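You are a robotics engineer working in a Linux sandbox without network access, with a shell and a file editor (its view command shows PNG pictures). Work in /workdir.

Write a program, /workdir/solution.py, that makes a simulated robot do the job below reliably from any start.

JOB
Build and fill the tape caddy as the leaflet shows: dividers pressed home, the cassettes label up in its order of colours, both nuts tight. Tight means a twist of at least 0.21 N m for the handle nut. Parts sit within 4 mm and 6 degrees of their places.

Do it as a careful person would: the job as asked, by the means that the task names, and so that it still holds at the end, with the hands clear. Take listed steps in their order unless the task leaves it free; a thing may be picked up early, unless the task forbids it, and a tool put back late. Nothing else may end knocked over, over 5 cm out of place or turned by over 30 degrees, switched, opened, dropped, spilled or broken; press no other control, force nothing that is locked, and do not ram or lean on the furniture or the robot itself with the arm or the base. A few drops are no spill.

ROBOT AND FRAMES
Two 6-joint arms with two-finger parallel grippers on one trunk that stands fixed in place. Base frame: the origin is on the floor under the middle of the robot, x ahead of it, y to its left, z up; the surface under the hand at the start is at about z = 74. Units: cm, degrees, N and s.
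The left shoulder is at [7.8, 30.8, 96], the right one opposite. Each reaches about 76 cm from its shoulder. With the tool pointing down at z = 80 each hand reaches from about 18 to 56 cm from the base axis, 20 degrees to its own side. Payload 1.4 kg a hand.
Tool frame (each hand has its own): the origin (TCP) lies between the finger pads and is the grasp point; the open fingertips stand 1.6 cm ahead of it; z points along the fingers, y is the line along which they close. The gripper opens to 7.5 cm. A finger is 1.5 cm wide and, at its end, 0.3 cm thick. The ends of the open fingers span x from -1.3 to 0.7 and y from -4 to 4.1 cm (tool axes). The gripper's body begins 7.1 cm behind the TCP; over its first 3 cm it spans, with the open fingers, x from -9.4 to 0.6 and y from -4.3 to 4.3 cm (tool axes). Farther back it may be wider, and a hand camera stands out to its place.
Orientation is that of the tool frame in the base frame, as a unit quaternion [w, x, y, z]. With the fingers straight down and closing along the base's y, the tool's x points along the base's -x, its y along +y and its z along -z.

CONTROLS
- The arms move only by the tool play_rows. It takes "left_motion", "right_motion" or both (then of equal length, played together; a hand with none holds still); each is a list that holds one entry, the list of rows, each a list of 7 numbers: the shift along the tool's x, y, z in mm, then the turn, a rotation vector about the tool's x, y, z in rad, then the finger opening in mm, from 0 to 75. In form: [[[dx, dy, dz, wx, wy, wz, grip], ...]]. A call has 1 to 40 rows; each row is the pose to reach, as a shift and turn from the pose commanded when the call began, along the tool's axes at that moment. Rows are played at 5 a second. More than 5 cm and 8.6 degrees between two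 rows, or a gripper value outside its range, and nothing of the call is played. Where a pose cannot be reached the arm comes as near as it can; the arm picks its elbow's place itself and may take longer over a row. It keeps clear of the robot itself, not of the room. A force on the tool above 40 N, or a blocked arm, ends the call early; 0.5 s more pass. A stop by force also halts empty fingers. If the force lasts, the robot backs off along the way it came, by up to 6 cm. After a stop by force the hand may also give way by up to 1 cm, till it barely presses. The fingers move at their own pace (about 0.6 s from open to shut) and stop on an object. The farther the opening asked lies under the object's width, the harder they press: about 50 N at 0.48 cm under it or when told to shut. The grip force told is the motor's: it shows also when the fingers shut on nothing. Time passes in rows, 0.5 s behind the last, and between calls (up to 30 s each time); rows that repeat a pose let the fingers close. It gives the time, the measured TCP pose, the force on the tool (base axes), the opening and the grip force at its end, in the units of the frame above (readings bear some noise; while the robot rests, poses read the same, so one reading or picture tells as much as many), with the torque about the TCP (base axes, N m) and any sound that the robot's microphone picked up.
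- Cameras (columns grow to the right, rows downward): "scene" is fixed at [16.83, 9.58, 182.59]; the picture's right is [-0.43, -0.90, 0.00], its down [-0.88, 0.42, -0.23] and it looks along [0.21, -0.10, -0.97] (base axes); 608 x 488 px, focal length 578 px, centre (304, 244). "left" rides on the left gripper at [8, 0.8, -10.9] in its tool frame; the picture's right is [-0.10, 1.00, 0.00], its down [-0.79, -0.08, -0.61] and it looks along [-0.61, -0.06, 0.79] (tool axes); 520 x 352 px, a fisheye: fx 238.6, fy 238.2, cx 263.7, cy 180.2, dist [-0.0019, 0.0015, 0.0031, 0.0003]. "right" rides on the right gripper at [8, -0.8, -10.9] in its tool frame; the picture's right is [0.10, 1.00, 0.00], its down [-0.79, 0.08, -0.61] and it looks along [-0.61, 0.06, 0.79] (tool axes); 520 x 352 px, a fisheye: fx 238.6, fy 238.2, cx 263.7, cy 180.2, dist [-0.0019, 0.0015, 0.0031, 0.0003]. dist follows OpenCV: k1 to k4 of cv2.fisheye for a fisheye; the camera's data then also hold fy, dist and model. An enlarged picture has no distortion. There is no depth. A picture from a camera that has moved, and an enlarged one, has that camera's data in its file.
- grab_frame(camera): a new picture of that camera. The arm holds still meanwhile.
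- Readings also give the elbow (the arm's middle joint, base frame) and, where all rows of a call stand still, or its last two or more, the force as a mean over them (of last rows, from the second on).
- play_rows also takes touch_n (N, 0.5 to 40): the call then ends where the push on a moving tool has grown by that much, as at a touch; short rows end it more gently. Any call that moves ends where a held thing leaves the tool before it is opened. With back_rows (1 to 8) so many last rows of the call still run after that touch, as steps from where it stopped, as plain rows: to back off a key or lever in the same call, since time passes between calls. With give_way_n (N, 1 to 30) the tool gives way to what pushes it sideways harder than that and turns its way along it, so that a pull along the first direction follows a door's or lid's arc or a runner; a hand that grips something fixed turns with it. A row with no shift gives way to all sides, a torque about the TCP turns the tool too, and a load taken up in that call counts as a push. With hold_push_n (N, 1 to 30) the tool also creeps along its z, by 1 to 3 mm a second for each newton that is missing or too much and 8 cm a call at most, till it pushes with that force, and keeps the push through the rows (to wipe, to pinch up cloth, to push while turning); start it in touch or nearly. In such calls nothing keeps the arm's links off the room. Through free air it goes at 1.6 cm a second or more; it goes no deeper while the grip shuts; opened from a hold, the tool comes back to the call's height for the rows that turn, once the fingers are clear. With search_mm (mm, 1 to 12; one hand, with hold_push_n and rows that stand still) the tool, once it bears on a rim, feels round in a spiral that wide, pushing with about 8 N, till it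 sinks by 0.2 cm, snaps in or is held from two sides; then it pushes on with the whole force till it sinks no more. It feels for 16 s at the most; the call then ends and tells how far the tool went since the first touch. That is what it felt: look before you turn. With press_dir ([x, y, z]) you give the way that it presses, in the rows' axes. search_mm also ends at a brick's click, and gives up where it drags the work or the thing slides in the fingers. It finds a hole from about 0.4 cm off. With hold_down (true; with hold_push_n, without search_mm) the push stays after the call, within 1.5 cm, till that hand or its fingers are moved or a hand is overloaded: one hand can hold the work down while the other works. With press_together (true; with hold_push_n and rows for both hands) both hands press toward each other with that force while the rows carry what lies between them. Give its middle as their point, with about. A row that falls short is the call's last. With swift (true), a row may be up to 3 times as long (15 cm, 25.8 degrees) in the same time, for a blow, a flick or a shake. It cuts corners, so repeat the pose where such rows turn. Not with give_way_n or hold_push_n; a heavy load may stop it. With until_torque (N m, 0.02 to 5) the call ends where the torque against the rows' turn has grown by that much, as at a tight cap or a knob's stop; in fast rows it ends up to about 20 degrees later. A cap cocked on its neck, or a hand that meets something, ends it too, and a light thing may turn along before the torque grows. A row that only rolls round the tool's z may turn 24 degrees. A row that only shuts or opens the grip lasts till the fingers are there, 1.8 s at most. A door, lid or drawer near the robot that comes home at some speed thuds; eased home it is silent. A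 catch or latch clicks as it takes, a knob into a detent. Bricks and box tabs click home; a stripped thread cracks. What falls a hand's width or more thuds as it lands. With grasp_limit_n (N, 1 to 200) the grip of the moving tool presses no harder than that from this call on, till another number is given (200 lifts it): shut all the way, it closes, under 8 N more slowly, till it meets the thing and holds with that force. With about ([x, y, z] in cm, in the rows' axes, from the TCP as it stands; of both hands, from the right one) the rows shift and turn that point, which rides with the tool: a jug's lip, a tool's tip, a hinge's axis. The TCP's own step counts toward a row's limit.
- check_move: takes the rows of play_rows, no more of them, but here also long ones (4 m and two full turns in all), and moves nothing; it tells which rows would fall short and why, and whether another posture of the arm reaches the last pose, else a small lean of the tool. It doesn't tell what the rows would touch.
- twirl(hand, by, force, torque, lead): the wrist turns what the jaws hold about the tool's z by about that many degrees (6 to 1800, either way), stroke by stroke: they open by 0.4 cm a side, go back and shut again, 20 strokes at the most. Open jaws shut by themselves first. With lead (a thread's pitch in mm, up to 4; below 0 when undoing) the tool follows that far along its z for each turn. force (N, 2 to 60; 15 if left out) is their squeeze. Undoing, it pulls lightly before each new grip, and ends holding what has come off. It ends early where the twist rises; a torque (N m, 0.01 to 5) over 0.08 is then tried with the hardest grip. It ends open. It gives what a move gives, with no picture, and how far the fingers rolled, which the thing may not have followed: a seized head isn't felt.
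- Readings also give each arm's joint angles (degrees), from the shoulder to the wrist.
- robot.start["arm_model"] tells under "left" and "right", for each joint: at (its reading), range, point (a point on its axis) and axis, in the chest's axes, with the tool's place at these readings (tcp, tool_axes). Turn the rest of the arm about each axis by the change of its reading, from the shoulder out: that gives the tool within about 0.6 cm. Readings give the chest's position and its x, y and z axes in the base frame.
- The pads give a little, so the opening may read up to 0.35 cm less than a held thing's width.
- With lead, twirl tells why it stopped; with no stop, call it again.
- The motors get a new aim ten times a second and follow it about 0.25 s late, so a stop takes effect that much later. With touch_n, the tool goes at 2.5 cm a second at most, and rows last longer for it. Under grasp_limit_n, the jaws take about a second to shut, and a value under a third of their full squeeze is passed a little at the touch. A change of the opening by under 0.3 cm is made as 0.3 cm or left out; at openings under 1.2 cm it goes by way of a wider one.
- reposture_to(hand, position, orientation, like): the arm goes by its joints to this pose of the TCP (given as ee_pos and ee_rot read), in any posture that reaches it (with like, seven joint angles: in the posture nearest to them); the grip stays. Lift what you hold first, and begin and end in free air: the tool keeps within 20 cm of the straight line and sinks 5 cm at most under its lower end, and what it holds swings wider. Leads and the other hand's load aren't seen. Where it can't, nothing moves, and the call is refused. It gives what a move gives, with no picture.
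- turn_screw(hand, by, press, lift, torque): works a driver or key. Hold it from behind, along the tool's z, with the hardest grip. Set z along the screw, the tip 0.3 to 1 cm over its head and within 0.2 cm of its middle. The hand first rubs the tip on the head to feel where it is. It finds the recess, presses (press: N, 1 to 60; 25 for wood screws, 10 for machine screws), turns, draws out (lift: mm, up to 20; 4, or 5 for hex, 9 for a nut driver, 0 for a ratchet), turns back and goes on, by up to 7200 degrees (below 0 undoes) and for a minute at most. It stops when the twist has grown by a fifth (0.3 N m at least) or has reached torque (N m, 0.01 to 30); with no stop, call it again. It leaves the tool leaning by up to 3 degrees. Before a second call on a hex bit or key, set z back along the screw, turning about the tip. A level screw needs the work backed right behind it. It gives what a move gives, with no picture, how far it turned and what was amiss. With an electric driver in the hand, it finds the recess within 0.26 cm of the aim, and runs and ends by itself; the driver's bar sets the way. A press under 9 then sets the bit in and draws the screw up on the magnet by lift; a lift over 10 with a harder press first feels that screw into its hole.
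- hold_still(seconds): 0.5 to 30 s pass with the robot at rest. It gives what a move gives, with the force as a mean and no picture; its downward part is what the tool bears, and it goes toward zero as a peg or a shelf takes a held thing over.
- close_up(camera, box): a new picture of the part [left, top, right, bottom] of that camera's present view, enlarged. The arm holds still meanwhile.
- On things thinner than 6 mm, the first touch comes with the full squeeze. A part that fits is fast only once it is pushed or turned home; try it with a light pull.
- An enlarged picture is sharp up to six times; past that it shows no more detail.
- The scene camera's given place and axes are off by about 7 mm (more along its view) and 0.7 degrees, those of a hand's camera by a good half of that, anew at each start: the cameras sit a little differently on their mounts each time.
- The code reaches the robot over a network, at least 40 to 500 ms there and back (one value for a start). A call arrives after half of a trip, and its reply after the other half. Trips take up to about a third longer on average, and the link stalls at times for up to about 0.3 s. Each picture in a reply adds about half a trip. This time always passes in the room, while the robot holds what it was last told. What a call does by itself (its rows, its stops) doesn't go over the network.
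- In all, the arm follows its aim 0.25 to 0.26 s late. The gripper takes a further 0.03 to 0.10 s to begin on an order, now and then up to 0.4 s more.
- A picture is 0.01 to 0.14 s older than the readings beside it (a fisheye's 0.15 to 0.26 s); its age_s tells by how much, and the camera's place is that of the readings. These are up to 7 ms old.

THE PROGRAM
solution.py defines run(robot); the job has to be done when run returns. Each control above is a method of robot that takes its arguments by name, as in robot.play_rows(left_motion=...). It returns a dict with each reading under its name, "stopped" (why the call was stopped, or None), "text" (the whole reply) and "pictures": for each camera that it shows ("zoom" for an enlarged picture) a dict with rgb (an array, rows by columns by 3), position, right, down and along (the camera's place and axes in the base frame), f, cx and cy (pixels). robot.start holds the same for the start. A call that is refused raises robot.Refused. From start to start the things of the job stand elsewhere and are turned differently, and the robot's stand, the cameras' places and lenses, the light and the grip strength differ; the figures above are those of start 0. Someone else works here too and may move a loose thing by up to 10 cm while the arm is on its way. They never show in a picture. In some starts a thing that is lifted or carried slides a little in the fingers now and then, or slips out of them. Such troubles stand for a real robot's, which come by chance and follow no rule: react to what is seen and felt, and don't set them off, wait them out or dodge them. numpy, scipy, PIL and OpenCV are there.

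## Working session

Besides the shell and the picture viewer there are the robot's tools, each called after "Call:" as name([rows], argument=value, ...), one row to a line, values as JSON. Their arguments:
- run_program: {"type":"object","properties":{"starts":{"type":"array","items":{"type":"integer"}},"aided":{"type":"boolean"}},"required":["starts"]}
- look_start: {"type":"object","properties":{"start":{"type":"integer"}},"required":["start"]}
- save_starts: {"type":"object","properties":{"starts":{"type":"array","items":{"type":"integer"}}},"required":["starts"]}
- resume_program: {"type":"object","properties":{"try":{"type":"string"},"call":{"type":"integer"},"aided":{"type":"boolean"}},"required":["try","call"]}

Start 0 reads:
clock: 0.0
left_ee_pos: [28.5, 42.62, 96.18]
left_ee_rot: [0.001, -0.003, 1.0, 0.004]
left_force: [0.0, -0.7, -0.2]
left_wrist_torque: [-0.02, -0.02, 0.0]
left_finger_gap: 7.5
left_grip_force: 0.0
left_joint angles: [-25.0, 5.3, 0.0, 103.2, 71.2, 90.4, -24.7]
left_elbow: [10.0, 31.88, 122.3]
right_ee_pos: [32.48, -22.37, 96.29]
right_ee_rot: [0.001, -0.002, 1.0, 0.003]
right_force: [-0.2, -0.1, -0.6]
right_wrist_torque: [0.01, -0.01, 0.01]
right_finger_gap: 7.5
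right_grip_force: 0.1
right_joint angles: [13.7, 10.0, 0.0, 97.5, 72.3, 89.7, 13.5]
right_elbow: [12.39, -28.41, 122.0]
chest position: [0.0, -0.01, 96.0]
chest axes: [[1.0, -0.0002, 0.0], [0.0002, 1.0, 0.0], [0.0, 0.0, 1.0]]
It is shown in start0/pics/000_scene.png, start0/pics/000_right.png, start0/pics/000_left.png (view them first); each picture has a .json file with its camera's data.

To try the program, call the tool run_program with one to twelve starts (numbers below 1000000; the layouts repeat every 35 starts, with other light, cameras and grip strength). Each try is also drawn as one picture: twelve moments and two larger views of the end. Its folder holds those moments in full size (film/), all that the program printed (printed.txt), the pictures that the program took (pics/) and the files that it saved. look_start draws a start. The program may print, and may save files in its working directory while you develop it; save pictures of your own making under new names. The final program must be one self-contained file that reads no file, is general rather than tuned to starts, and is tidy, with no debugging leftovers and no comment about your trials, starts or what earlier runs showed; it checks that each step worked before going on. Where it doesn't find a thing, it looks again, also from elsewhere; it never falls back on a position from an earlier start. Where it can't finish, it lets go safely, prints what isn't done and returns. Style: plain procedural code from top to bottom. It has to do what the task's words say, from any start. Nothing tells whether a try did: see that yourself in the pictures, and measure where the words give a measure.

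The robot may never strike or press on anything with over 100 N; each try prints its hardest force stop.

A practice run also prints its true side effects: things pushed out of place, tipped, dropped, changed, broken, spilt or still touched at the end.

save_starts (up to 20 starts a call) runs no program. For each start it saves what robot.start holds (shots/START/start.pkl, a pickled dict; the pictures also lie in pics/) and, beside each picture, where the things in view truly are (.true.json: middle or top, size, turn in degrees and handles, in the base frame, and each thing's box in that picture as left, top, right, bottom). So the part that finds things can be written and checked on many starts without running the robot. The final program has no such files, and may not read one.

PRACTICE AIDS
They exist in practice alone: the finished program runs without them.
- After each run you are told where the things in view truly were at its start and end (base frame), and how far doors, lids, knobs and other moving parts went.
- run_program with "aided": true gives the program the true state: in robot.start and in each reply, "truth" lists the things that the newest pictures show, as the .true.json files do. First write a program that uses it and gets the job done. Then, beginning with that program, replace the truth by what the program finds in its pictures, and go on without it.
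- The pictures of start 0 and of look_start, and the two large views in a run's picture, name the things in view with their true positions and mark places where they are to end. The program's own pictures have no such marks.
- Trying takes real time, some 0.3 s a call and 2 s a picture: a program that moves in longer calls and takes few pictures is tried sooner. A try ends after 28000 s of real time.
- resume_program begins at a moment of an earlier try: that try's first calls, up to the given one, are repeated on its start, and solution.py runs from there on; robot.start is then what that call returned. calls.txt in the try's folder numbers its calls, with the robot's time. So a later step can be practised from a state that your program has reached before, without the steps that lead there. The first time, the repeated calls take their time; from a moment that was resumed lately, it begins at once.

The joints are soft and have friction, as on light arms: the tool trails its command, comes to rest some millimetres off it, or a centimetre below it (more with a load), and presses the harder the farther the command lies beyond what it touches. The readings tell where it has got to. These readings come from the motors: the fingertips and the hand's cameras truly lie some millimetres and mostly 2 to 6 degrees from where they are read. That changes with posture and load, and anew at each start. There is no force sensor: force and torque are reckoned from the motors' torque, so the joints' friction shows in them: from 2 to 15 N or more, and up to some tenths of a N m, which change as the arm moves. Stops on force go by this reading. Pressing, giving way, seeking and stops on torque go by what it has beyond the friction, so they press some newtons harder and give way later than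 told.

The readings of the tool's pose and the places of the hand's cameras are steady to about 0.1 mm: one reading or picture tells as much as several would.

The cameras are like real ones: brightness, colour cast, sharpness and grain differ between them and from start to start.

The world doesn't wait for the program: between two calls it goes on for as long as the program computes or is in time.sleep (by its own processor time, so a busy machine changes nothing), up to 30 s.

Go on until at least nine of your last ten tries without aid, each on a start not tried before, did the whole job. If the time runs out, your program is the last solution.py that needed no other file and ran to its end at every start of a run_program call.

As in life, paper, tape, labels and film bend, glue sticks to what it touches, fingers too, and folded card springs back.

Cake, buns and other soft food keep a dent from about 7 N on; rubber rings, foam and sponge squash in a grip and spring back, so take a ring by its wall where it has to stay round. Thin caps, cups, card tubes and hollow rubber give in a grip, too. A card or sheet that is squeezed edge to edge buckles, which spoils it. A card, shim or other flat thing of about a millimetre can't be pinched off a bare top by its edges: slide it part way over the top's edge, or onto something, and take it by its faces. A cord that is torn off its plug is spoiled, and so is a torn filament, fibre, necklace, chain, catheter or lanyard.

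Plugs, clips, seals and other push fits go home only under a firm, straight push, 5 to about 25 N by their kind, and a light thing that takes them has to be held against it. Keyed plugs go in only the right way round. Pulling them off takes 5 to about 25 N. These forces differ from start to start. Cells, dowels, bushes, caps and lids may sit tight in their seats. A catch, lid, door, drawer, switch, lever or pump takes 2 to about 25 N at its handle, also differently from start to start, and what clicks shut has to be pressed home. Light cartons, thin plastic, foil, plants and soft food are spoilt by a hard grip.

```bash
cd /workdir && ls -laR . | head -50 && cat start0/pics/*.json; nproc; free -g; python3 -c "import numpy, scipy, cv2, PIL; print(numpy.__version__, scipy.__version__, cv2.__version__, PIL.__version__)"; python3 --version
```

```text
.:
total 16
drwxr-xr-x  4 agent agent 4096 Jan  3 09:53 .
drwxr-xr-x 22 root  root  4096 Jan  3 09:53 ..
drwxr-xr-x  2 agent agent 4096 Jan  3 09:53 pics
drwxr-xr-x  3 agent agent 4096 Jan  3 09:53 start0

./pics:
total 8
drwxr-xr-x 2 agent agent 4096 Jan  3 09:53 .
drwxr-xr-x 4 agent agent 4096 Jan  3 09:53 ..

./start0:
total 12
drwxr-xr-x 3 agent agent 4096 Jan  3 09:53 .
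drwxr-xr-x 4 agent agent 4096 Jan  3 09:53 ..
drwxr-xr-x 2 agent agent 4096 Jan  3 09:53 pics

./start0/pics:
total 1036
drwxr-xr-x 2 agent agent   4096 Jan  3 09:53 .
drwxr-xr-x 3 agent agent   4096 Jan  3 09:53 ..
-rw-r--r-- 1 agent agent    272 Jan  1  1970 000_left.json
-rw-r--r-- 1 agent agent 269417 Jan  1  1970 000_left.png
-rw-r--r-- 1 agent agent    271 Jan  1  1970 000_right.json
-rw-r--r-- 1 agent agent 301377 Jan  1  1970 000_right.png
-rw-r--r-- 1 agent agent    195 Jan  1  1970 000_scene.json
-rw-r--r-- 1 agent agent 465178 Jan  1  1970 000_scene.png
{"position": [20.41, 43.21, 107.14], "right": [0.0925, 0.9957, 0.0082], "down": [0.7857, -0.078, 0.6137], "along": [0.6116, -0.0504, -0.7895], "f": 238.6, "cx": 263.7, "cy": 180.2, "fy": 238.2, "dist": [-0.0019, 0.0015, 0.0031, 0.0003], "model": "fisheye", "age_s": 0.187}{"position": [24.62, -23.15, 107.03], "right": [-0.0994, 0.995, 0.0057], "down": [0.7861, 0.075, 0.6136], "along": [0.6101, 0.0655, -0.7896], "f": 238.6, "cx": 263.7, "cy": 180.2, "fy": 238.2, "dist": [-0.0019, 0.0015, 0.0031, 0.0003], "model": "fisheye", "age_s": 0.217}{"position": [16.83, 9.58, 182.59], "right": [-0.428, -0.9038, 0.0], "down": [-0.8797, 0.4166, -0.2295], "along": [0.2074, -0.0982, -0.9733], "f": 578.3, "cx": 304.0, "cy": 244.0, "age_s": 0.077}2
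               total        used        free      shared  buff/cache   available
Mem:               3           0           3           0           0           3
Swap:              0           0           0
2.3.5 1.16.1 4.12.0 12.3.0
Python 3.13.15
```

View /workdir/start0/pics/000_scene.png

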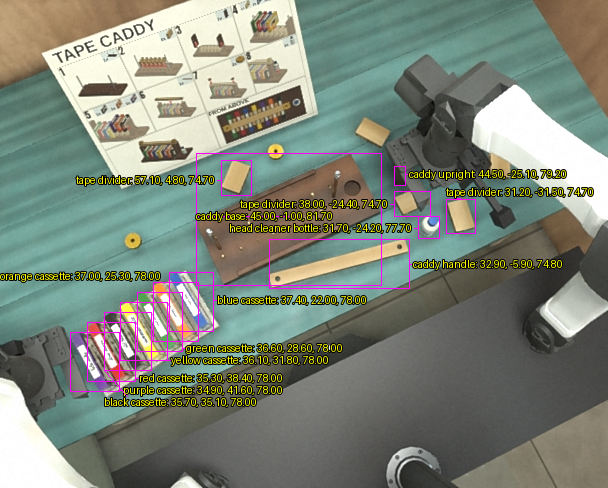

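View /workdir/start0/pics/000_right.png

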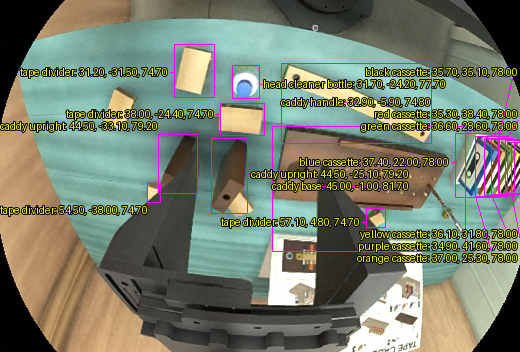

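View /workdir/start0/pics/000_left.png

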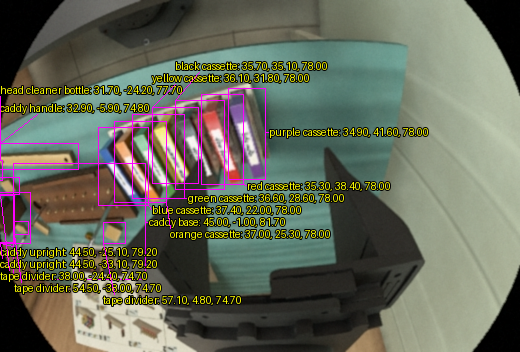

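Call:
save_starts(starts=[0,1,2,3,4,5,6,7])

```text
shots/0: start.pkl, pics/000_scene.true.json, pics/000_right.true.json, pics/000_left.true.json
shots/1: start.pkl, pics/000_scene.true.json, pics/000_right.true.json, pics/000_left.true.json
shots/2: start.pkl, pics/000_scene.true.json, pics/000_right.true.json, pics/000_left.true.json
shots/3: start.pkl, pics/000_scene.true.json, pics/000_right.true.json, pics/000_left.true.json
shots/4: start.pkl, pics/000_scene.true.json, pics/000_right.true.json, pics/000_left.true.json
shots/5: start.pkl, pics/000_scene.true.json, pics/000_right.true.json, pics/000_left.true.json
shots/6: start.pkl, pics/000_scene.true.json, pics/000_right.true.json, pics/000_left.true.json
shots/7: start.pkl, pics/000_scene.true.json, pics/000_right.true.json, pics/000_left.true.json
```

```bash
cd /workdir && cat > solution.py <<'EOF'
def run(robot):
    print({k:(v if k!='pictures' else None) for k,v in robot.start.items()})
    for box in ([30,0,330,200],[50,20,150,100],[120,0,220,80],[210,0,310,80],[70,90,170,170],[130,70,230,150],[210,70,320,155],[120,120,210,190],[190,140,400,300],[190,200,290,280],[290,140,390,220],[60,260,220,400],[340,100,520,250]):
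        r = robot.close_up(camera="scene", box=box)
        print(r['text'])
EOF
```

```text
(no output)
```

Call:
run_program(starts=[0], aided=true)

```text
start 0: the program ran to its end; ended at 5 s after 13 calls; force stops 0; side effects: none; picture: runs/002_start0/film.png
truly, at the start (base frame, cm): caddy base middle [45.0, -1.0, 81.7], turned -90.0 degrees; caddy upright middle [44.5, -25.1, 79.2], turned -116.0 degrees; caddy upright middle [44.5, -33.1, 79.2], turned -112.0 degrees; caddy handle middle [32.9, -5.9, 74.8], turned 80.0 degrees; head cleaner bottle middle [31.7, -24.2, 77.7], turned -170.0 degrees; green cassette middle [36.6, 28.6, 78.0], turned -83.0 degrees; red cassette middle [35.3, 38.4, 78.0], turned -83.0 degrees; blue cassette middle [37.4, 22.0, 78.0], turned -83.0 degrees; yellow cassette middle [36.1, 31.8, 78.0], turned -83.0 degrees; purple cassette middle [34.9, 41.6, 78.0], turned -83.0 degrees; orange cassette middle [37.0, 25.3, 78.0], turned -83.0 degrees; black cassette middle [35.7, 35.1, 78.0], turned -83.0 degrees; tape divider middle [38.0, -24.4, 74.7], turned 0.0 degrees; tape divider middle [54.5, -38.0, 74.7], turned 166.0 degrees; tape divider middle [31.2, -31.5, 74.7], turned -102.0 degrees; tape divider middle [57.1, 4.8, 74.7], turned 44.0 degrees
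truly, at the end (base frame, cm): caddy base middle [45.0, -1.0, 81.7], turned -90.0 degrees; caddy upright middle [44.5, -25.1, 79.2], turned -116.0 degrees; caddy upright middle [44.5, -33.1, 79.2], turned -112.0 degrees; caddy handle middle [32.9, -5.9, 74.8], turned 80.0 degrees; head cleaner bottle middle [31.7, -24.2, 77.7], turned -170.0 degrees; green cassette middle [36.6, 28.6, 78.0], turned -83.0 degrees; red cassette middle [35.3, 38.4, 78.0], turned -83.0 degrees; blue cassette middle [37.4, 22.0, 78.0], turned -83.0 degrees; yellow cassette middle [36.1, 31.8, 78.0], turned -83.0 degrees; purple cassette middle [34.9, 41.6, 78.0], turned -83.0 degrees; orange cassette middle [37.0, 25.3, 78.0], turned -83.0 degrees; black cassette middle [35.7, 35.1, 78.0], turned -83.0 degrees; tape divider middle [38.0, -24.4, 74.7], turned 0.0 degrees; tape divider middle [54.5, -38.0, 74.7], turned 166.0 degrees; tape divider middle [31.2, -31.5, 74.7], turned -102.0 degrees; tape divider middle [57.1, 4.8, 74.7], turned 44.0 degrees
4.7], 'size': [1.4, 6.0, 3.8], 'yaw': 0.0, 'tilt': 90, 'foot_top_z': [74.0, 75.4]}, {'name': 'tape divider', 'centre': [54.5, -38.0, 74.7], 'size': [1.4, 6.0, 3.8], 'yaw': 166.0, 'tilt': 90, 'foot_top_z': [74.0, 75.4]}, {'name': 'tape divider', 'centre': [31.2, -31.5, 74.7], 'size': [1.4, 6.0, 3.8], 'yaw': -102.0, 'tilt': 90, 'foot_top_z': [74.0, 75.4]}, {'name': 'tape divider', 'centre': [57.1, 4.8, 74.7], 'size': [1.4, 6.0, 3.8], 'yaw': 44.0, 'tilt': 90, 'foot_top_z': [74.0, 75.4]}], 'pictures': None, 'arm_model': {'left': {'at': [-25.01, 5.32, 0.0, 103.16, 71.21, 90.36, -24.66], 'range': [[-148.0, 173.0], [-88.0, 118.0], [0.0, 0.0], [2.0, 175.0], [-88.0, 88.0], [2.0, 178.0], [-118.0, 118.0]], 'point': [[6.0, 30.0, -4.09], [7.81, 30.84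, 0.0], [7.81, 30.84, 0.0], [10.03, 31.88, 26.29], [32.82, 42.51, 24.21], [36.43, 44.19, 16.83], [32.86, 42.55, 13.28]], 'axis': [[0.0, 0.0, -1.0], [-0.4227, 0.9063, 0.0], [0.0, 0.0, 0.0], [-0.4227, 0.9063, 0.0], [-0.4227, 0.9063, 0.0], [0.9062, 0.4227, 0.0053], [-0.0021, -0.008, 1.0]], 'slides': [False, False, False, False, False, False, False], 'tcp': [28.49, 42.63, 0.17], 'tool_axes': [[-1.0, -0.006, -0.0022], [-0.006, 1.0, 0.008], [0.0021, 0.008, -1.0]]}, 'right': {'at': [13.72, 10.03, 0.0, 97.53, 72.3, 89.68, 13.55], 'range': [[-148.0, 173.0], [-88.0, 118.0], [0.0, 0.0], [2.0, 175.0], [-88.0, 88.0], [2.0, 178.0], [-118.0, 118.0]], 'point': [[6.0, -30.0, -4.09], [7.94, -29.52, 0.0], [7.94, -29.52, 0.0], [12.41, -28.43, 26.0], [36.86, -22.46, 24.33], [40.71, -21.52, 16.93], [36.88, -22.44, 13.4]], 'axis': [[0.0, 0.0, 1.0], [-0.2372, 0.9715, 0.0], [0.0, 0.0, 0.0], [-0.2372, 0.9715, 0.0], [-0.2372, 0.9715, 0.0], [-0.9715, -0.2372, -0.0024], [0.001, 0.006, -1.0]], 'slides': [False, False, False, False, False, False, False], 'tcp': [32.49, -22.37, 0.29], 'tool_axes': [[-1.0, -0.003, -0.001], [-0.003, 1.0, 0.006], [0.001, 0.006, -1.0]]}}}
2.03 times; it has an f, cx and cy of its own
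6.08 times; it has an f, cx and cy of its own
6.08 times; it has an f, cx and cy of its own
6.08 times; it has an f, cx and cy of its own
6.08 times; it has an f, cx and cy of its own
6.08 times; it has an f, cx and cy of its own
5.53 times; it has an f, cx and cy of its own
6.76 times; it has an f, cx and cy of its own
2.90 times; it has an f, cx and cy of its own
6.08 times; it has an f, cx and cy of its own
6.08 times; it has an f, cx and cy of its own
3.49 times; it has an f, cx and cy of its own
3.25 times; it has an f, cx and cy of its own
```

```bash
cd /workdir && ls -R runs/002_start0 shots/0; cat runs/002_start0/calls.txt; head -c 6000 runs/002_start0/printed.txt; echo; cat shots/0/pics/000_scene.true.json
```

```text
runs/002_start0:
calls.txt
film
film.png
pics
printed.txt
solution.py

runs/002_start0/film:
00_0s.png
01_0s.png
02_0s.png
03_0s.png
04_0s.png
05_0s.png
06_5s.png
07_5s.png
08_5s.png
09_5s.png
10_5s.png
11_5s.png

runs/002_start0/pics:
000_left.json
000_left.png
000_right.json
000_right.png
000_scene.json
000_scene.png
001_zoom.json
001_zoom.png
002_zoom.json
002_zoom.png
003_zoom.json
003_zoom.png
004_zoom.json
004_zoom.png
005_zoom.json
005_zoom.png
006_zoom.json
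006_zoom.png
007_zoom.json
007_zoom.png
008_zoom.json
008_zoom.png
009_zoom.json
009_zoom.png
010_zoom.json
010_zoom.png
011_zoom.json
011_zoom.png
012_zoom.json
012_zoom.png
013_zoom.json
013_zoom.png

shots/0:
pics
start.pkl

shots/0/pics:
000_left.json
000_left.png
000_left.true.json
000_right.json
000_right.png
000_right.true.json
000_scene.json
000_scene.png
000_scene.true.json
1 0.1 s close_up
2 0.5 s close_up
3 0.8 s close_up
4 1.2 s close_up
5 1.6 s close_up
6 1.9 s close_up
7 2.3 s close_up
8 2.6 s close_up
9 3.0 s close_up
10 3.3 s close_up
11 3.6 s close_up
12 4.0 s close_up
13 4.4 s close_up
{'stopped': None, 'text': 'clock: 0.0\nleft_ee_pos: [28.5, 42.62, 96.18]\nleft_ee_rot: [0.001, -0.003, 1.0, 0.004]\nleft_force: [0.0, -0.7, -0.2]\nleft_wrist_torque: [-0.02, -0.02, 0.0]\nleft_finger_gap: 7.5\nleft_grip_force: 0.0\nleft_joint angles: [-25.0, 5.3, 0.0, 103.2, 71.2, 90.4, -24.7]\nleft_elbow: [10.0, 31.88, 122.3]\nright_ee_pos: [32.48, -22.37, 96.29]\nright_ee_rot: [0.001, -0.002, 1.0, 0.003]\nright_force: [-0.2, -0.1, -0.6]\nright_wrist_torque: [0.01, -0.01, 0.01]\nright_finger_gap: 7.5\nright_grip_force: 0.1\nright_joint angles: [13.7, 10.0, 0.0, 97.5, 72.3, 89.7, 13.5]\nright_elbow: [12.39, -28.41, 122.0]\nchest position: [0.0, -0.01, 96.0]\nchest axes: [[1.0, -0.0002, 0.0], [0.0002, 1.0, 0.0], [0.0, 0.0, 1.0]]', 'clock': 0.0, 'left_ee_pos': [28.5, 42.62, 96.18], 'left_ee_rot': [0.001, -0.003, 1.0, 0.004], 'left_force': [0.0, -0.7, -0.2], 'left_wrist_torque': [-0.02, -0.02, 0.0], 'left_finger_gap': 7.5, 'left_grip_force': 0.0, 'left_joint angles': [-25.0, 5.3, 0.0, 103.2, 71.2, 90.4, -24.7], 'left_elbow': [10.0, 31.88, 122.3], 'right_ee_pos': [32.48, -22.37, 96.29], 'right_ee_rot': [0.001, -0.002, 1.0, 0.003], 'right_force': [-0.2, -0.1, -0.6], 'right_wrist_torque':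 [0.01, -0.01, 0.01], 'right_finger_gap': 7.5, 'right_grip_force': 0.1, 'right_joint angles': [13.7, 10.0, 0.0, 97.5, 72.3, 89.7, 13.5], 'right_elbow': [12.39, -28.41, 122.0], 'chest position': [0.0, -0.01, 96.0], 'chest axes': [[1.0, -0.0002, 0.0], [0.0002, 1.0, 0.0], [0.0, 0.0, 1.0]], 'truth': [{'name': 'caddy base', 'centre': [45.0, -1.0, 81.7], 'size': [33.2, 13.2, 15.4], 'yaw': -90.0, 'tilt': 0, 'foot_top_z': [74.0, 89.4]}, {'name': 'caddy upright', 'centre': [44.5, -25.1, 79.2], 'size': [2.0, 5.6, 10.5], 'yaw': -116.0, 'tilt': 0, 'foot_top_z': [74.0, 84.5]}, {'name': 'caddy upright', 'centre': [44.5, -33.1, 79.2], 'size': [2.0, 5.6, 10.5], 'yaw': -112.0, 'tilt': 0, 'foot_top_z': [74.0, 84.5]}, {'name': 'caddy handle', 'centre': [32.9, -5.9, 74.8], 'size': [27.0, 2.6, 1.6], 'yaw': 80.0, 'tilt': 0, 'foot_top_z': [74.0, 75.6]}, {'name': 'head cleaner bottle', 'centre': [31.7, -24.2, 77.7], 'size': [3.0, 3.0, 7.4], 'yaw': -170.0, 'tilt': 0, 'foot_top_z': [74.0, 81.4]}, {'name': 'green cassette', 'centre': [36.6, 28.6, 78.0], 'size': [1.7, 10.9, 6.9], 'yaw': -83.0, 'tilt': 0, 'foot_top_z': [74.6, 81.5]}, {'name': 'red cassette', 'centre': [35.3, 38.4, 78.0], 'size': [1.7, 10.9, 6.9], 'yaw': -83.0, 'tilt': 0, 'foot_top_z': [74.6, 81.5]}, {'name': 'blue cassette', 'centre': [37.4, 22.0, 78.0], 'size': [1.7, 10.9, 6.9], 'yaw': -83.0, 'tilt': 0, 'foot_top_z': [74.6, 81.5]}, {'name': 'yellow cassette', 'centre': [36.1, 31.8, 78.0], 'size': [1.7, 10.9, 6.9], 'yaw': -83.0, 'tilt': 0, 'foot_top_z': [74.6, 81.5]}, {'name': 'purple cassette', 'centre': [34.9, 41.6, 78.0], 'size': [1.7, 10.9, 6.9], 'yaw': -83.0, 'tilt': 0, 'foot_top_z': [74.6, 81.5]}, {'name': 'orange cassette', 'centre': [37.0, 25.3, 78.0], 'size': [1.7, 10.9, 6.9], 'yaw': -83.0, 'tilt': 0, 'foot_top_z': [74.6, 81.5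]}, {'name': 'black cassette', 'centre': [35.7, 35.1, 78.0], 'size': [1.7, 10.9, 6.9], 'yaw': -83.0, 'tilt': 0, 'foot_top_z': [74.6, 81.5]}, {'name': 'tape divider', 'centre': [38.0, -24.4, 74.7], 'size': [1.4, 6.0, 3.8], 'yaw': 0.0, 'tilt': 90, 'foot_top_z': [74.0, 75.4]}, {'name': 'tape divider', 'centre': [54.5, -38.0, 74.7], 'size': [1.4, 6.0, 3.8], 'yaw': 166.0, 'tilt': 90, 'foot_top_z': [74.0, 75.4]}, {'name': 'tape divider', 'centre': [31.2, -31.5, 74.7], 'size': [1.4, 6.0, 3.8], 'yaw': -102.0, 'tilt': 90, 'foot_top_z': [74.0, 75.4]}, {'name': 'tape divider', 'centre': [57.1, 4.8, 74.7], 'size': [1.4, 6.0, 3.8], 'yaw': 44.0, 'tilt': 90, 'foot_top_z': [74.0, 75.4]}], 'pictures': None, 'arm_model': {'left': {'at': [-25.01, 5.32, 0.0, 103.16, 71.21, 90.36, -24.66], 'range': [[-148.0, 173.0], [-88.0, 118.0], [0.0, 0.0], [2.0, 175.0], [-88.0, 88.0], [2.0, 178.0], [-118.0, 118.0]], 'point': [[6.0, 30.0, -4.09], [7.81, 30.84, 0.0], [7.81, 30.84, 0.0], [10.03, 31.88, 26.29], [32.82, 42.51, 24.21], [36.43, 44.19, 16.83], [32.86, 42.55, 13.28]], 'axis': [[0.0, 0.0, -1.0], [-0.4227, 0.9063, 0.0], [0.0, 0.0, 0.0], [-0.4227, 0.9063, 0.0], [-0.4227, 0.9063, 0.0], [0.9062, 0.4227, 0.0053], [-0.0021, -0.008, 1.0]], 'slides': [False, False, False, False, False, False, False], 'tcp': [28.49, 42.63, 0.17], 'tool_axes': [[-1.0, -0.006, -0.0022], [-0.006, 1.0, 0.008], [0.0021, 0.008, -1.0]]}, 'right': {'at': [13.72, 10.03, 0.0, 97.53, 72.3, 89.68, 13.55], 'range': [[-148.0, 173.0], [-88.0, 118.0], [0.0, 0.0], [2.0, 175.0], [-88.0, 88.0], [2.0, 178.0], [-118.0, 118.0]], 'point': [[6.0, -30.0, -4.09], [7.94, -29.52, 0.0], [7.94, -29.52, 0.0], [12.41, -28.43, 26.0], [36.86, -22.46, 24.33], [40.71, -21.52, 16.93], [36.88, -22.44, 13.4]], 'axis': [[0.0, 0.0, 1.0], [-0.2372, 0.9715, 0.0], [0.0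, 0.0, 0.0], [-0.2372, 0.9715, 0.0], [-0.2372, 0.9715, 0.0], [-0.9715, -0.2372, -0.0024], [0.001, 0.006, -1.0]], 'slides': [False, False, False, False, False, False, False], 'tcp': [32.49, -22.37, 0.29], 'tool_axes': [[-1.0, -0.003, -0.001], [-0.003, 1.0, 0.006], [0.001, 0.006, -1.0]]}}}
2.03 times; it has an f, cx and cy of its own
6.08 times; it has an f, cx and cy of its own
6.08 times; it has an f, cx and cy of its own
6.08 times; it has an f, cx and cy of its own
6.08 times; it has an f, cx and cy of its own
6.08 times; it has an f, cx and cy of its own
5.53 times; it has an f, cx and cy of its own
6.76 times; it has an f, cx and cy of its own
2.90 times; it has an f, cx and cy of its own
6.08 times; it has an f, cx and cy of its own
6.08 times; it has an f, cx and cy of its own
3.49 times; it has an f, cx and cy of its own
3.25 times; it has an f, cx and cy of its own

{"time_s": 0.0, "things": [{"name": "caddy base", "centre": [45.0, -1.0, 81.7], "size": [33.2, 13.2, 15.4], "yaw": -90.0, "tilt": 0, "foot_top_z": [74.0, 89.4], "box": [196, 153, 381, 285]}, {"name": "caddy upright", "centre": [44.5, -25.1, 79.2], "size": [2.0, 5.6, 10.5], "yaw": -116.0, "tilt": 0, "foot_top_z": [74.0, 84.5], "box": [394, 166, 405, 185]}, {"name": "caddy upright", "centre": [44.5, -33.1, 79.2], "size": [2.0, 5.6, 10.5], "yaw": -112.0, "tilt": 0, "foot_top_z": [74.0, 84.5]}, {"name": "caddy handle", "centre": [32.9, -5.9, 74.8], "size": [27.0, 2.6, 1.6], "yaw": 80.0, "tilt": 0, "foot_top_z": [74.0, 75.6], "box": [269, 239, 409, 288]}, {"name": "head cleaner bottle", "centre": [31.7, -24.2, 77.7], "size": [3.0, 3.0, 7.4], "yaw": -170.0, "tilt": 0, "foot_top_z": [74.0, 81.4], "box": [418, 216, 439, 238]}, {"name": "green cassette", "centre": [36.6, 28.6, 78.0], "size": [1.7, 10.9, 6.9],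 "yaw": -83.0, "tilt": 0, "foot_top_z": [74.6, 81.5], "box": [137, 292, 182, 351]}, {"name": "red cassette", "centre": [35.3, 38.4, 78.0], "size": [1.7, 10.9, 6.9], "yaw": -83.0, "tilt": 0, "foot_top_z": [74.6, 81.5], "box": [87, 322, 135, 381]}, {"name": "blue cassette", "centre": [37.4, 22.0, 78.0], "size": [1.7, 10.9, 6.9], "yaw": -83.0, "tilt": 0, "foot_top_z": [74.6, 81.5], "box": [169, 272, 213, 331]}, {"name": "yellow cassette", "centre": [36.1, 31.8, 78.0], "size": [1.7, 10.9, 6.9], "yaw": -83.0, "tilt": 0, "foot_top_z": [74.6, 81.5], "box": [120, 302, 167, 360]}, {"name": "purple cassette", "centre": [34.9, 41.6, 78.0], "size": [1.7, 10.9, 6.9], "yaw": -83.0, "tilt": 0, "foot_top_z": [74.6, 81.5], "box": [70, 332, 119, 391]}, {"name": "orange cassette", "centre": [37.0, 25.3, 78.0], "size": [1.7, 10.9, 6.9], "yaw": -83.0, "tilt": 0, "foot_top_z": [74.6, 81.5], "box": [153, 282, 198, 341]}, {"name": "black cassette", "centre": [35.7, 35.1, 78.0], "size": [1.7, 10.9, 6.9], "yaw": -83.0, "tilt": 0, "foot_top_z": [74.6, 81.5], "box": [104, 312, 151, 370]}, {"name": "tape divider", "centre": [38.0, -24.4, 74.7], "size": [1.4, 6.0, 3.8], "yaw": 0.0, "tilt": 90, "foot_top_z": [74.0, 75.4], "box": [394, 191, 430, 216]}, {"name": "tape divider", "centre": [54.5, -38.0, 74.7], "size": [1.4, 6.0, 3.8], "yaw": 166.0, "tilt": 90, "foot_top_z": [74.0, 75.4]}, {"name": "tape divider", "centre": [31.2, -31.5, 74.7], "size": [1.4, 6.0, 3.8], "yaw": -102.0, "tilt": 90, "foot_top_z": [74.0, 75.4], "box": [446, 199, 475, 233]}, {"name": "tape divider", "centre": [57.1, 4.8, 74.7], "size": [1.4, 6.0, 3.8], "yaw": 44.0, "tilt": 90, "foot_top_z": [74.0, 75.4], "box": [221, 160, 251, 195]}]}
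```

View /workdir/runs/002_start0/pics/001_zoom.png

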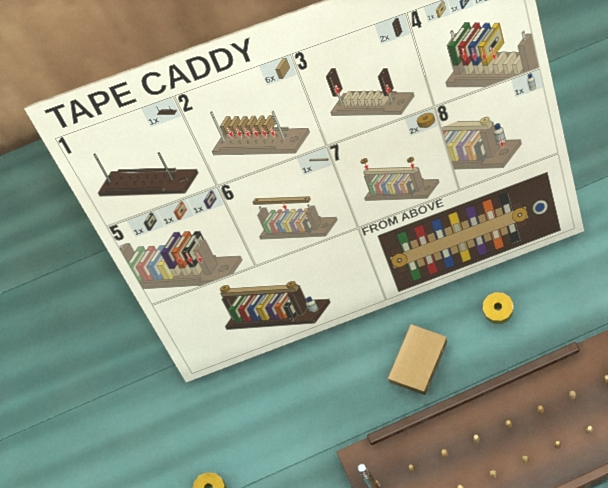

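```bash
cd /workdir && cat > mont.py <<'EOF'
import sys
from PIL import Image
def mont(files,out,cols=2,scale=1.0):
    ims=[Image.open(f).convert('RGB') for f in files]
    ims=[i.resize((int(i.width*scale),int(i.height*scale)),Image.LANCZOS) for i in ims]
    w=max(i.width for i in ims);h=max(i.height for i in ims)
    rows=(len(ims)+cols-1)//cols
    m=Image.new('RGB',(w*cols,h*rows))
    for k,i in enumerate(ims): m.paste(i,((k%cols)*w,(k//cols)*h))
    m.save(out)
if __name__=='__main__':
    mont(sys.argv[4:],sys.argv[1],int(sys.argv[2]),float(sys.argv[3]))
EOF
mkdir -p v; python3 mont.py v/a.png 3 1 runs/002_start0/pics/00[2-7]_zoom.png; python3 mont.py v/b.png 3 1 runs/002_start0/pics/00[89]_zoom.png runs/002_start0/pics/01[0-3]_zoom.png
```

```text
(no output)
```

View /workdir/v/a.png

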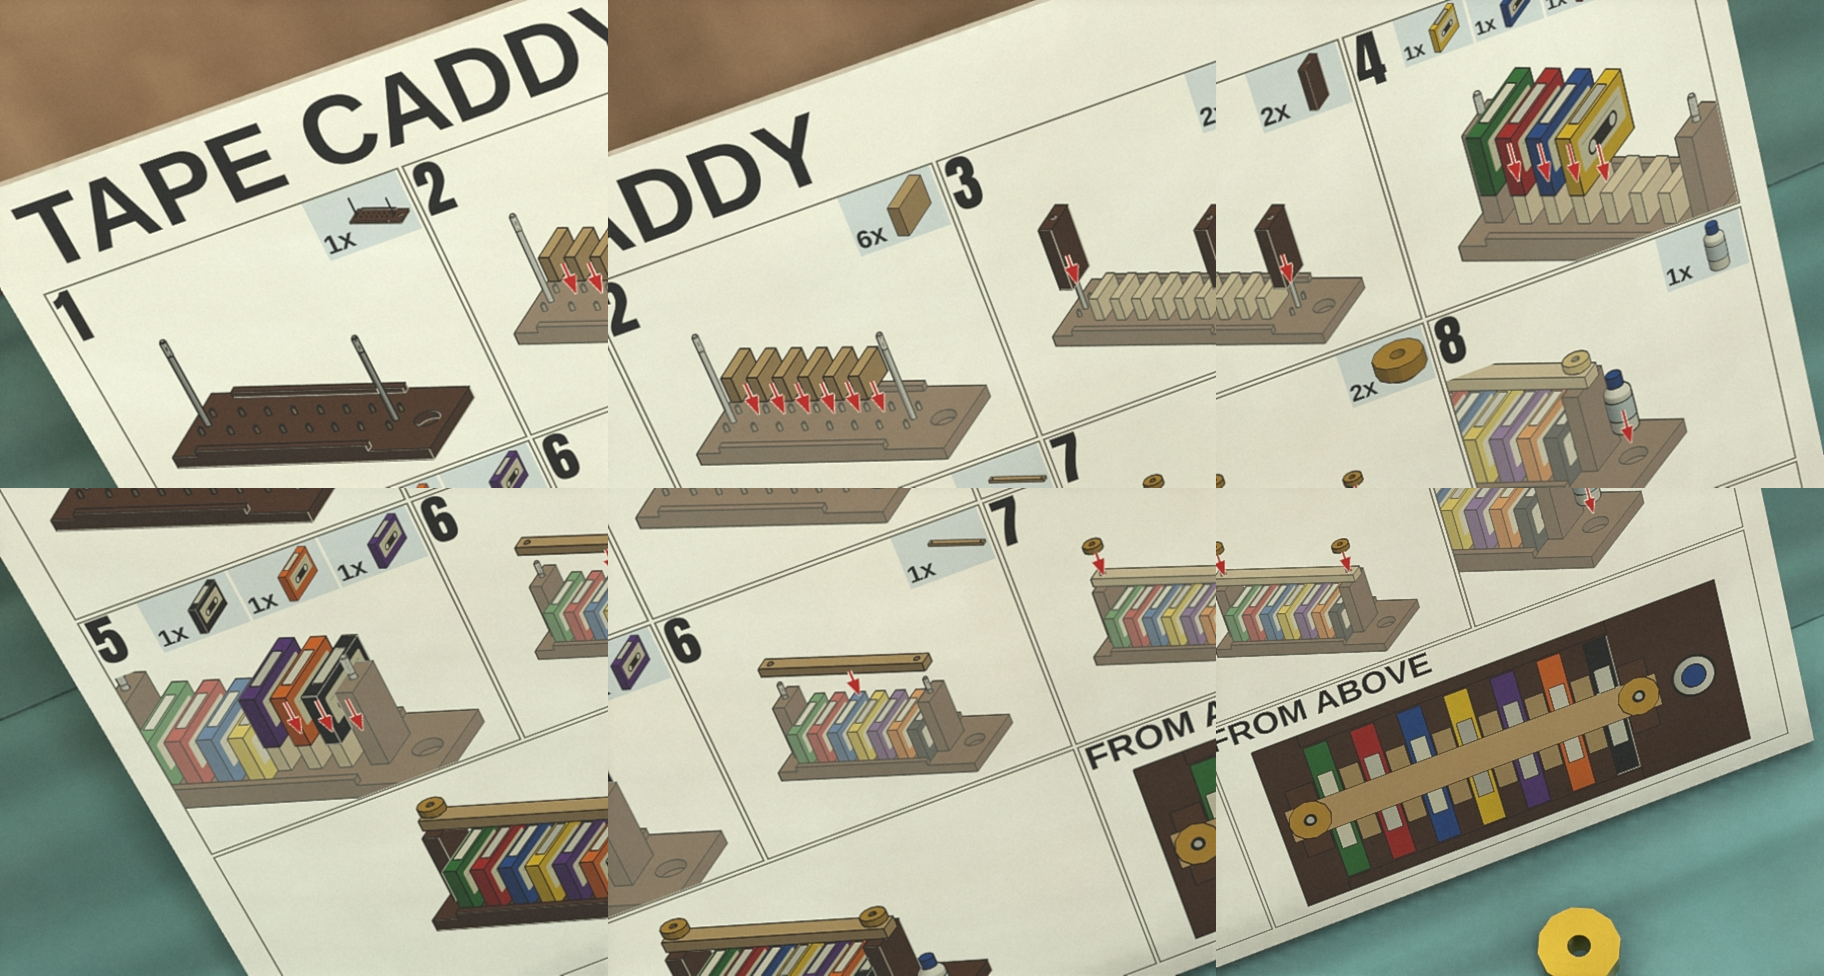

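View /workdir/v/b.png

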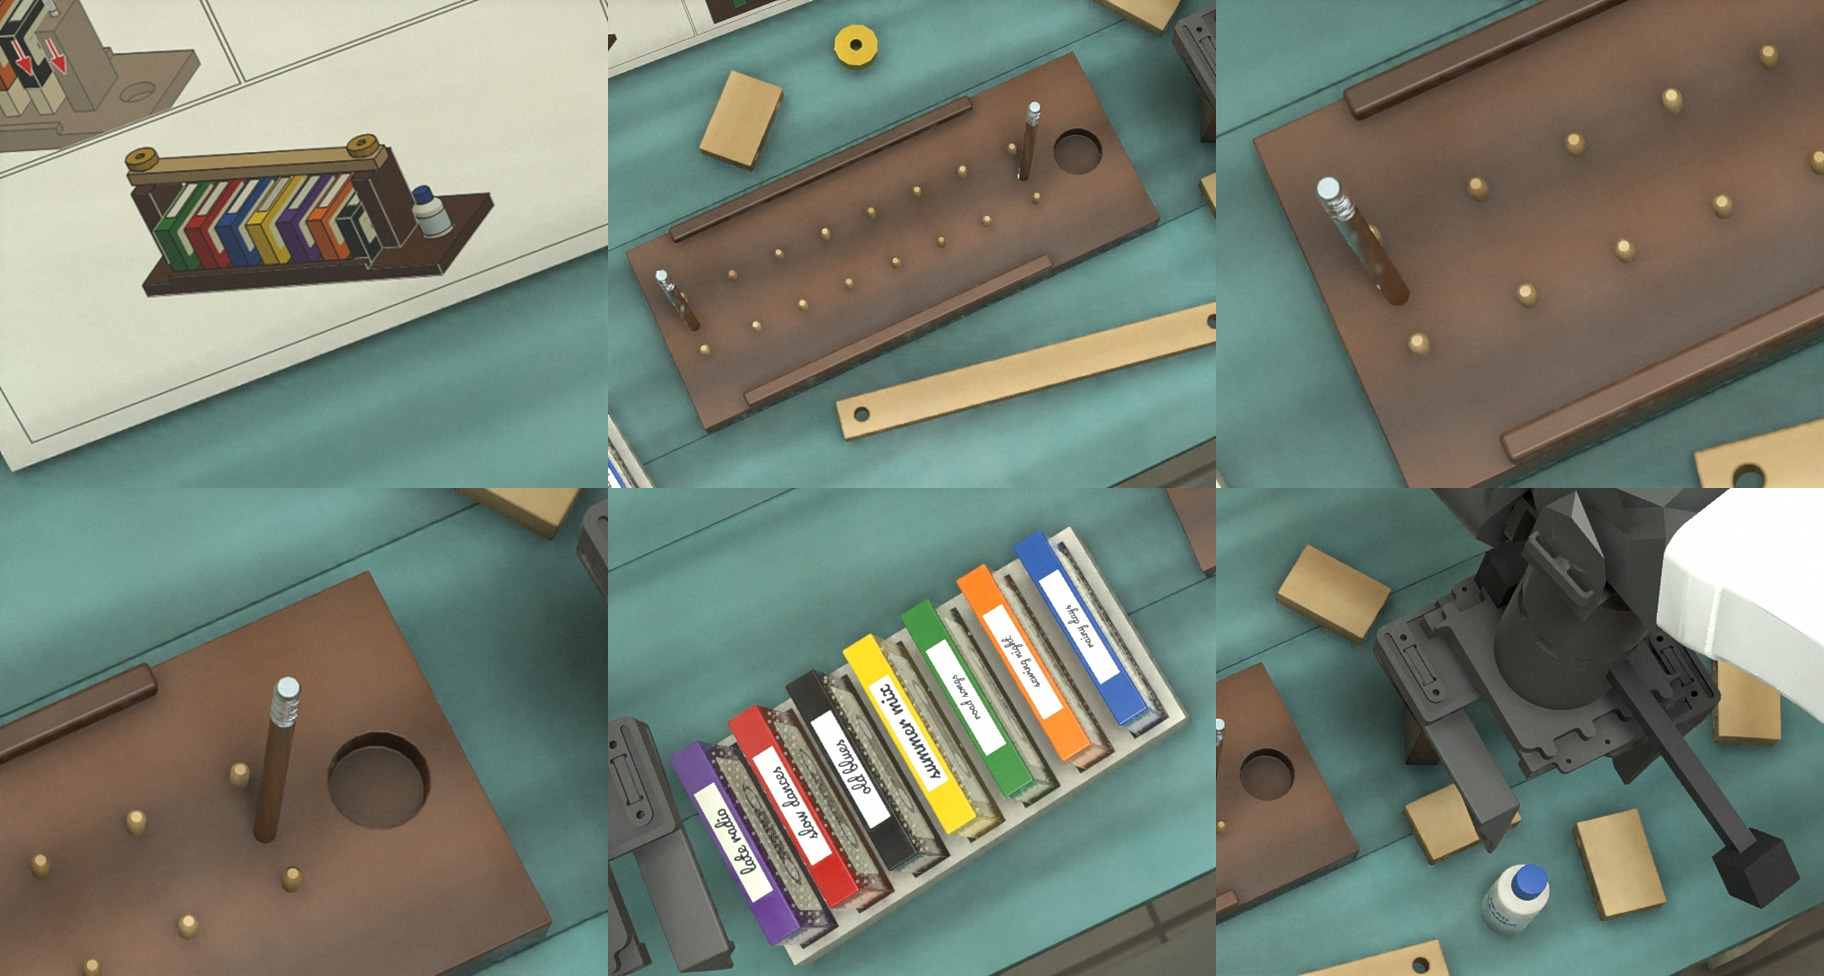

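```bash
cd /workdir && python3 mont.py v/a.png 3 1 shots/[1-6]/pics/000_scene.png; cat > show_truth.py <<'EOF'
import json,sys,glob
for s in sys.argv[1:]:
    seen={}
    for c in ('scene','right','left'):
        for t in json.load(open(f'shots/{s}/pics/000_{c}.true.json'))['things']:
            seen[(t['name'],tuple(t['centre']))]=t
    print('---',s)
    for k,t in sorted(seen.items()):
        print(t['name'],t['centre'],t['size'],t['yaw'],t['tilt'],{k:v for k,v in t.items() if k not in('name','centre','size','yaw','tilt','box','foot_top_z')})
EOF
python3 show_truth.py 1 2 3 4
```

```text
--- 1
black cassette [43.4, 30.4, 78.0] [1.7, 10.9, 6.9] -86.0 0 {}
blue cassette [44.3, 17.2, 78.0] [1.7, 10.9, 6.9] -86.0 0 {}
caddy base [57.0, -5.8, 81.7] [33.2, 13.2, 15.4] -87.0 0 {}
caddy handle [40.8, -9.4, 74.8] [27.0, 2.6, 1.6] 77.0 0 {}
caddy upright [38.0, -28.2, 79.2] [2.0, 5.6, 10.5] 154.0 0 {}
caddy upright [59.1, -29.6, 79.2] [2.0, 5.6, 10.5] 69.0 0 {}
green cassette [43.8, 23.8, 78.0] [1.7, 10.9, 6.9] -86.0 0 {}
head cleaner bottle [53.0, -42.7, 77.7] [3.0, 3.0, 7.4] 93.0 0 {}
orange cassette [44.1, 20.5, 78.0] [1.7, 10.9, 6.9] -86.0 0 {}
purple cassette [42.9, 37.0, 78.0] [1.7, 10.9, 6.9] -86.0 0 {}
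red cassette [43.1, 33.7, 78.0] [1.7, 10.9, 6.9] -86.0 0 {}
tape divider [38.7, -49.0, 74.7] [1.4, 6.0, 3.8] 63.0 90 {}
tape divider [39.0, -40.5, 74.7] [1.4, 6.0, 3.8] -103.0 90 {}
tape divider [50.5, -28.1, 74.7] [1.4, 6.0, 3.8] 96.0 90 {}
tape divider [59.6, -38.5, 74.7] [1.4, 6.0, 3.8] 9.0 90 {}
yellow cassette [43.6, 27.1, 78.0] [1.7, 10.9, 6.9] -86.0 0 {}
--- 2
black cassette [42.3, 41.4, 78.0] [1.7, 10.9, 6.9] -93.0 0 {}
blue cassette [41.8, 28.2, 78.0] [1.7, 10.9, 6.9] -93.0 0 {}
caddy base [63.5, 17.1, 81.7] [33.2, 13.2, 15.4] -87.0 0 {}
caddy handle [40.6, 6.7, 74.8] [27.0, 2.6, 1.6] -91.0 0 {}
caddy upright [47.7, -34.0, 79.2] [2.0, 5.6, 10.5] 90.0 0 {}
caddy upright [60.7, -21.9, 79.2] [2.0, 5.6, 10.5] -44.0 0 {}
green cassette [42.0, 34.8, 78.0] [1.7, 10.9, 6.9] -93.0 0 {}
head cleaner bottle [47.3, 7.1, 77.7] [3.0, 3.0, 7.4] 116.0 0 {}
orange cassette [41.9, 31.5, 78.0] [1.7, 10.9, 6.9] -93.0 0 {}
purple cassette [42.6, 48.0, 78.0] [1.7, 10.9, 6.9] -93.0 0 {}
red cassette [42.5, 44.7, 78.0] [1.7, 10.9, 6.9] -93.0 0 {}
tape divider [37.1, -13.2, 74.7] [1.4, 6.0, 3.8] 17.0 90 {}
tape divider [51.2, -9.7, 74.7] [1.4, 6.0, 3.8] 41.0 90 {}
tape divider [53.5, -22.2, 74.7] [1.4, 6.0, 3.8] 171.0 90 {}
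tape divider [73.4, -19.2, 74.7] [1.4, 6.0, 3.8] 111.0 90 {}
yellow cassette [42.2, 38.1, 78.0] [1.7, 10.9, 6.9] -93.0 0 {}
--- 3
black cassette [43.1, 34.2, 78.0] [1.7, 10.9, 6.9] -113.0 0 {}
blue cassette [37.9, 22.1, 78.0] [1.7, 10.9, 6.9] -113.0 0 {}
caddy base [50.0, -1.0, 81.7] [33.2, 13.2, 15.4] -90.0 0 {}
caddy handle [35.1, 0.1, 74.8] [27.0, 2.6, 1.6] 71.0 0 {}
caddy upright [40.1, -27.3, 79.2] [2.0, 5.6, 10.5] 140.0 0 {}
caddy upright [43.6, -52.3, 79.2] [2.0, 5.6, 10.5] -58.0 0 {}
green cassette [40.5, 28.1, 78.0] [1.7, 10.9, 6.9] -113.0 0 {}
head cleaner bottle [46.2, -30.3, 77.7] [3.0, 3.0, 7.4] 162.0 0 {}
orange cassette [39.2, 25.1, 78.0] [1.7, 10.9, 6.9] -113.0 0 {}
purple cassette [45.7, 40.3, 78.0] [1.7, 10.9, 6.9] -113.0 0 {}
red cassette [44.4, 37.2, 78.0] [1.7, 10.9, 6.9] -113.0 0 {}
tape divider [35.8, -19.0, 74.7] [1.4, 6.0, 3.8] 74.0 90 {}
tape divider [44.1, -38.0, 74.7] [1.4, 6.0, 3.8] -79.0 90 {}
tape divider [56.4, -27.3, 74.7] [1.4, 6.0, 3.8] -132.0 90 {}
tape divider [65.1, -25.4, 74.7] [1.4, 6.0, 3.8] -16.0 90 {}
yellow cassette [41.8, 31.2, 78.0] [1.7, 10.9, 6.9] -113.0 0 {}
--- 4
black cassette [38.9, 35.2, 78.0] [1.7, 10.9, 6.9] -85.0 0 {}
blue cassette [40.0, 22.1, 78.0] [1.7, 10.9, 6.9] -85.0 0 {}
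caddy base [54.7, -0.2, 81.7] [33.2, 13.2, 15.4] -59.0 0 {}
caddy handle [37.5, -1.0, 74.8] [27.0, 2.6, 1.6] -90.0 0 {}
caddy upright [57.0, -40.8, 79.2] [2.0, 5.6, 10.5] -91.0 0 {}
caddy upright [57.1, -50.0, 79.2] [2.0, 5.6, 10.5] 145.0 0 {}
green cassette [39.4, 28.6, 78.0] [1.7, 10.9, 6.9] -85.0 0 {}
head cleaner bottle [67.3, -29.1, 77.7] [3.0, 3.0, 7.4] -156.0 0 {}
orange cassette [39.7, 25.4, 78.0] [1.7, 10.9, 6.9] -85.0 0 {}
purple cassette [38.4, 41.8, 78.0] [1.7, 10.9, 6.9] -85.0 0 {}
red cassette [38.6, 38.5, 78.0] [1.7, 10.9, 6.9] -85.0 0 {}
tape divider [32.3, -5.3, 74.7] [1.4, 6.0, 3.8] -21.0 90 {}
tape divider [36.1, -38.5, 74.7] [1.4, 6.0, 3.8] 66.0 90 {}
tape divider [40.9, -30.2, 74.7] [1.4, 6.0, 3.8] 35.0 90 {}
tape divider [48.0, -39.9, 74.7] [1.4, 6.0, 3.8] -101.0 90 {}
yellow cassette [39.2, 31.9, 78.0] [1.7, 10.9, 6.9] -85.0 0 {}
```

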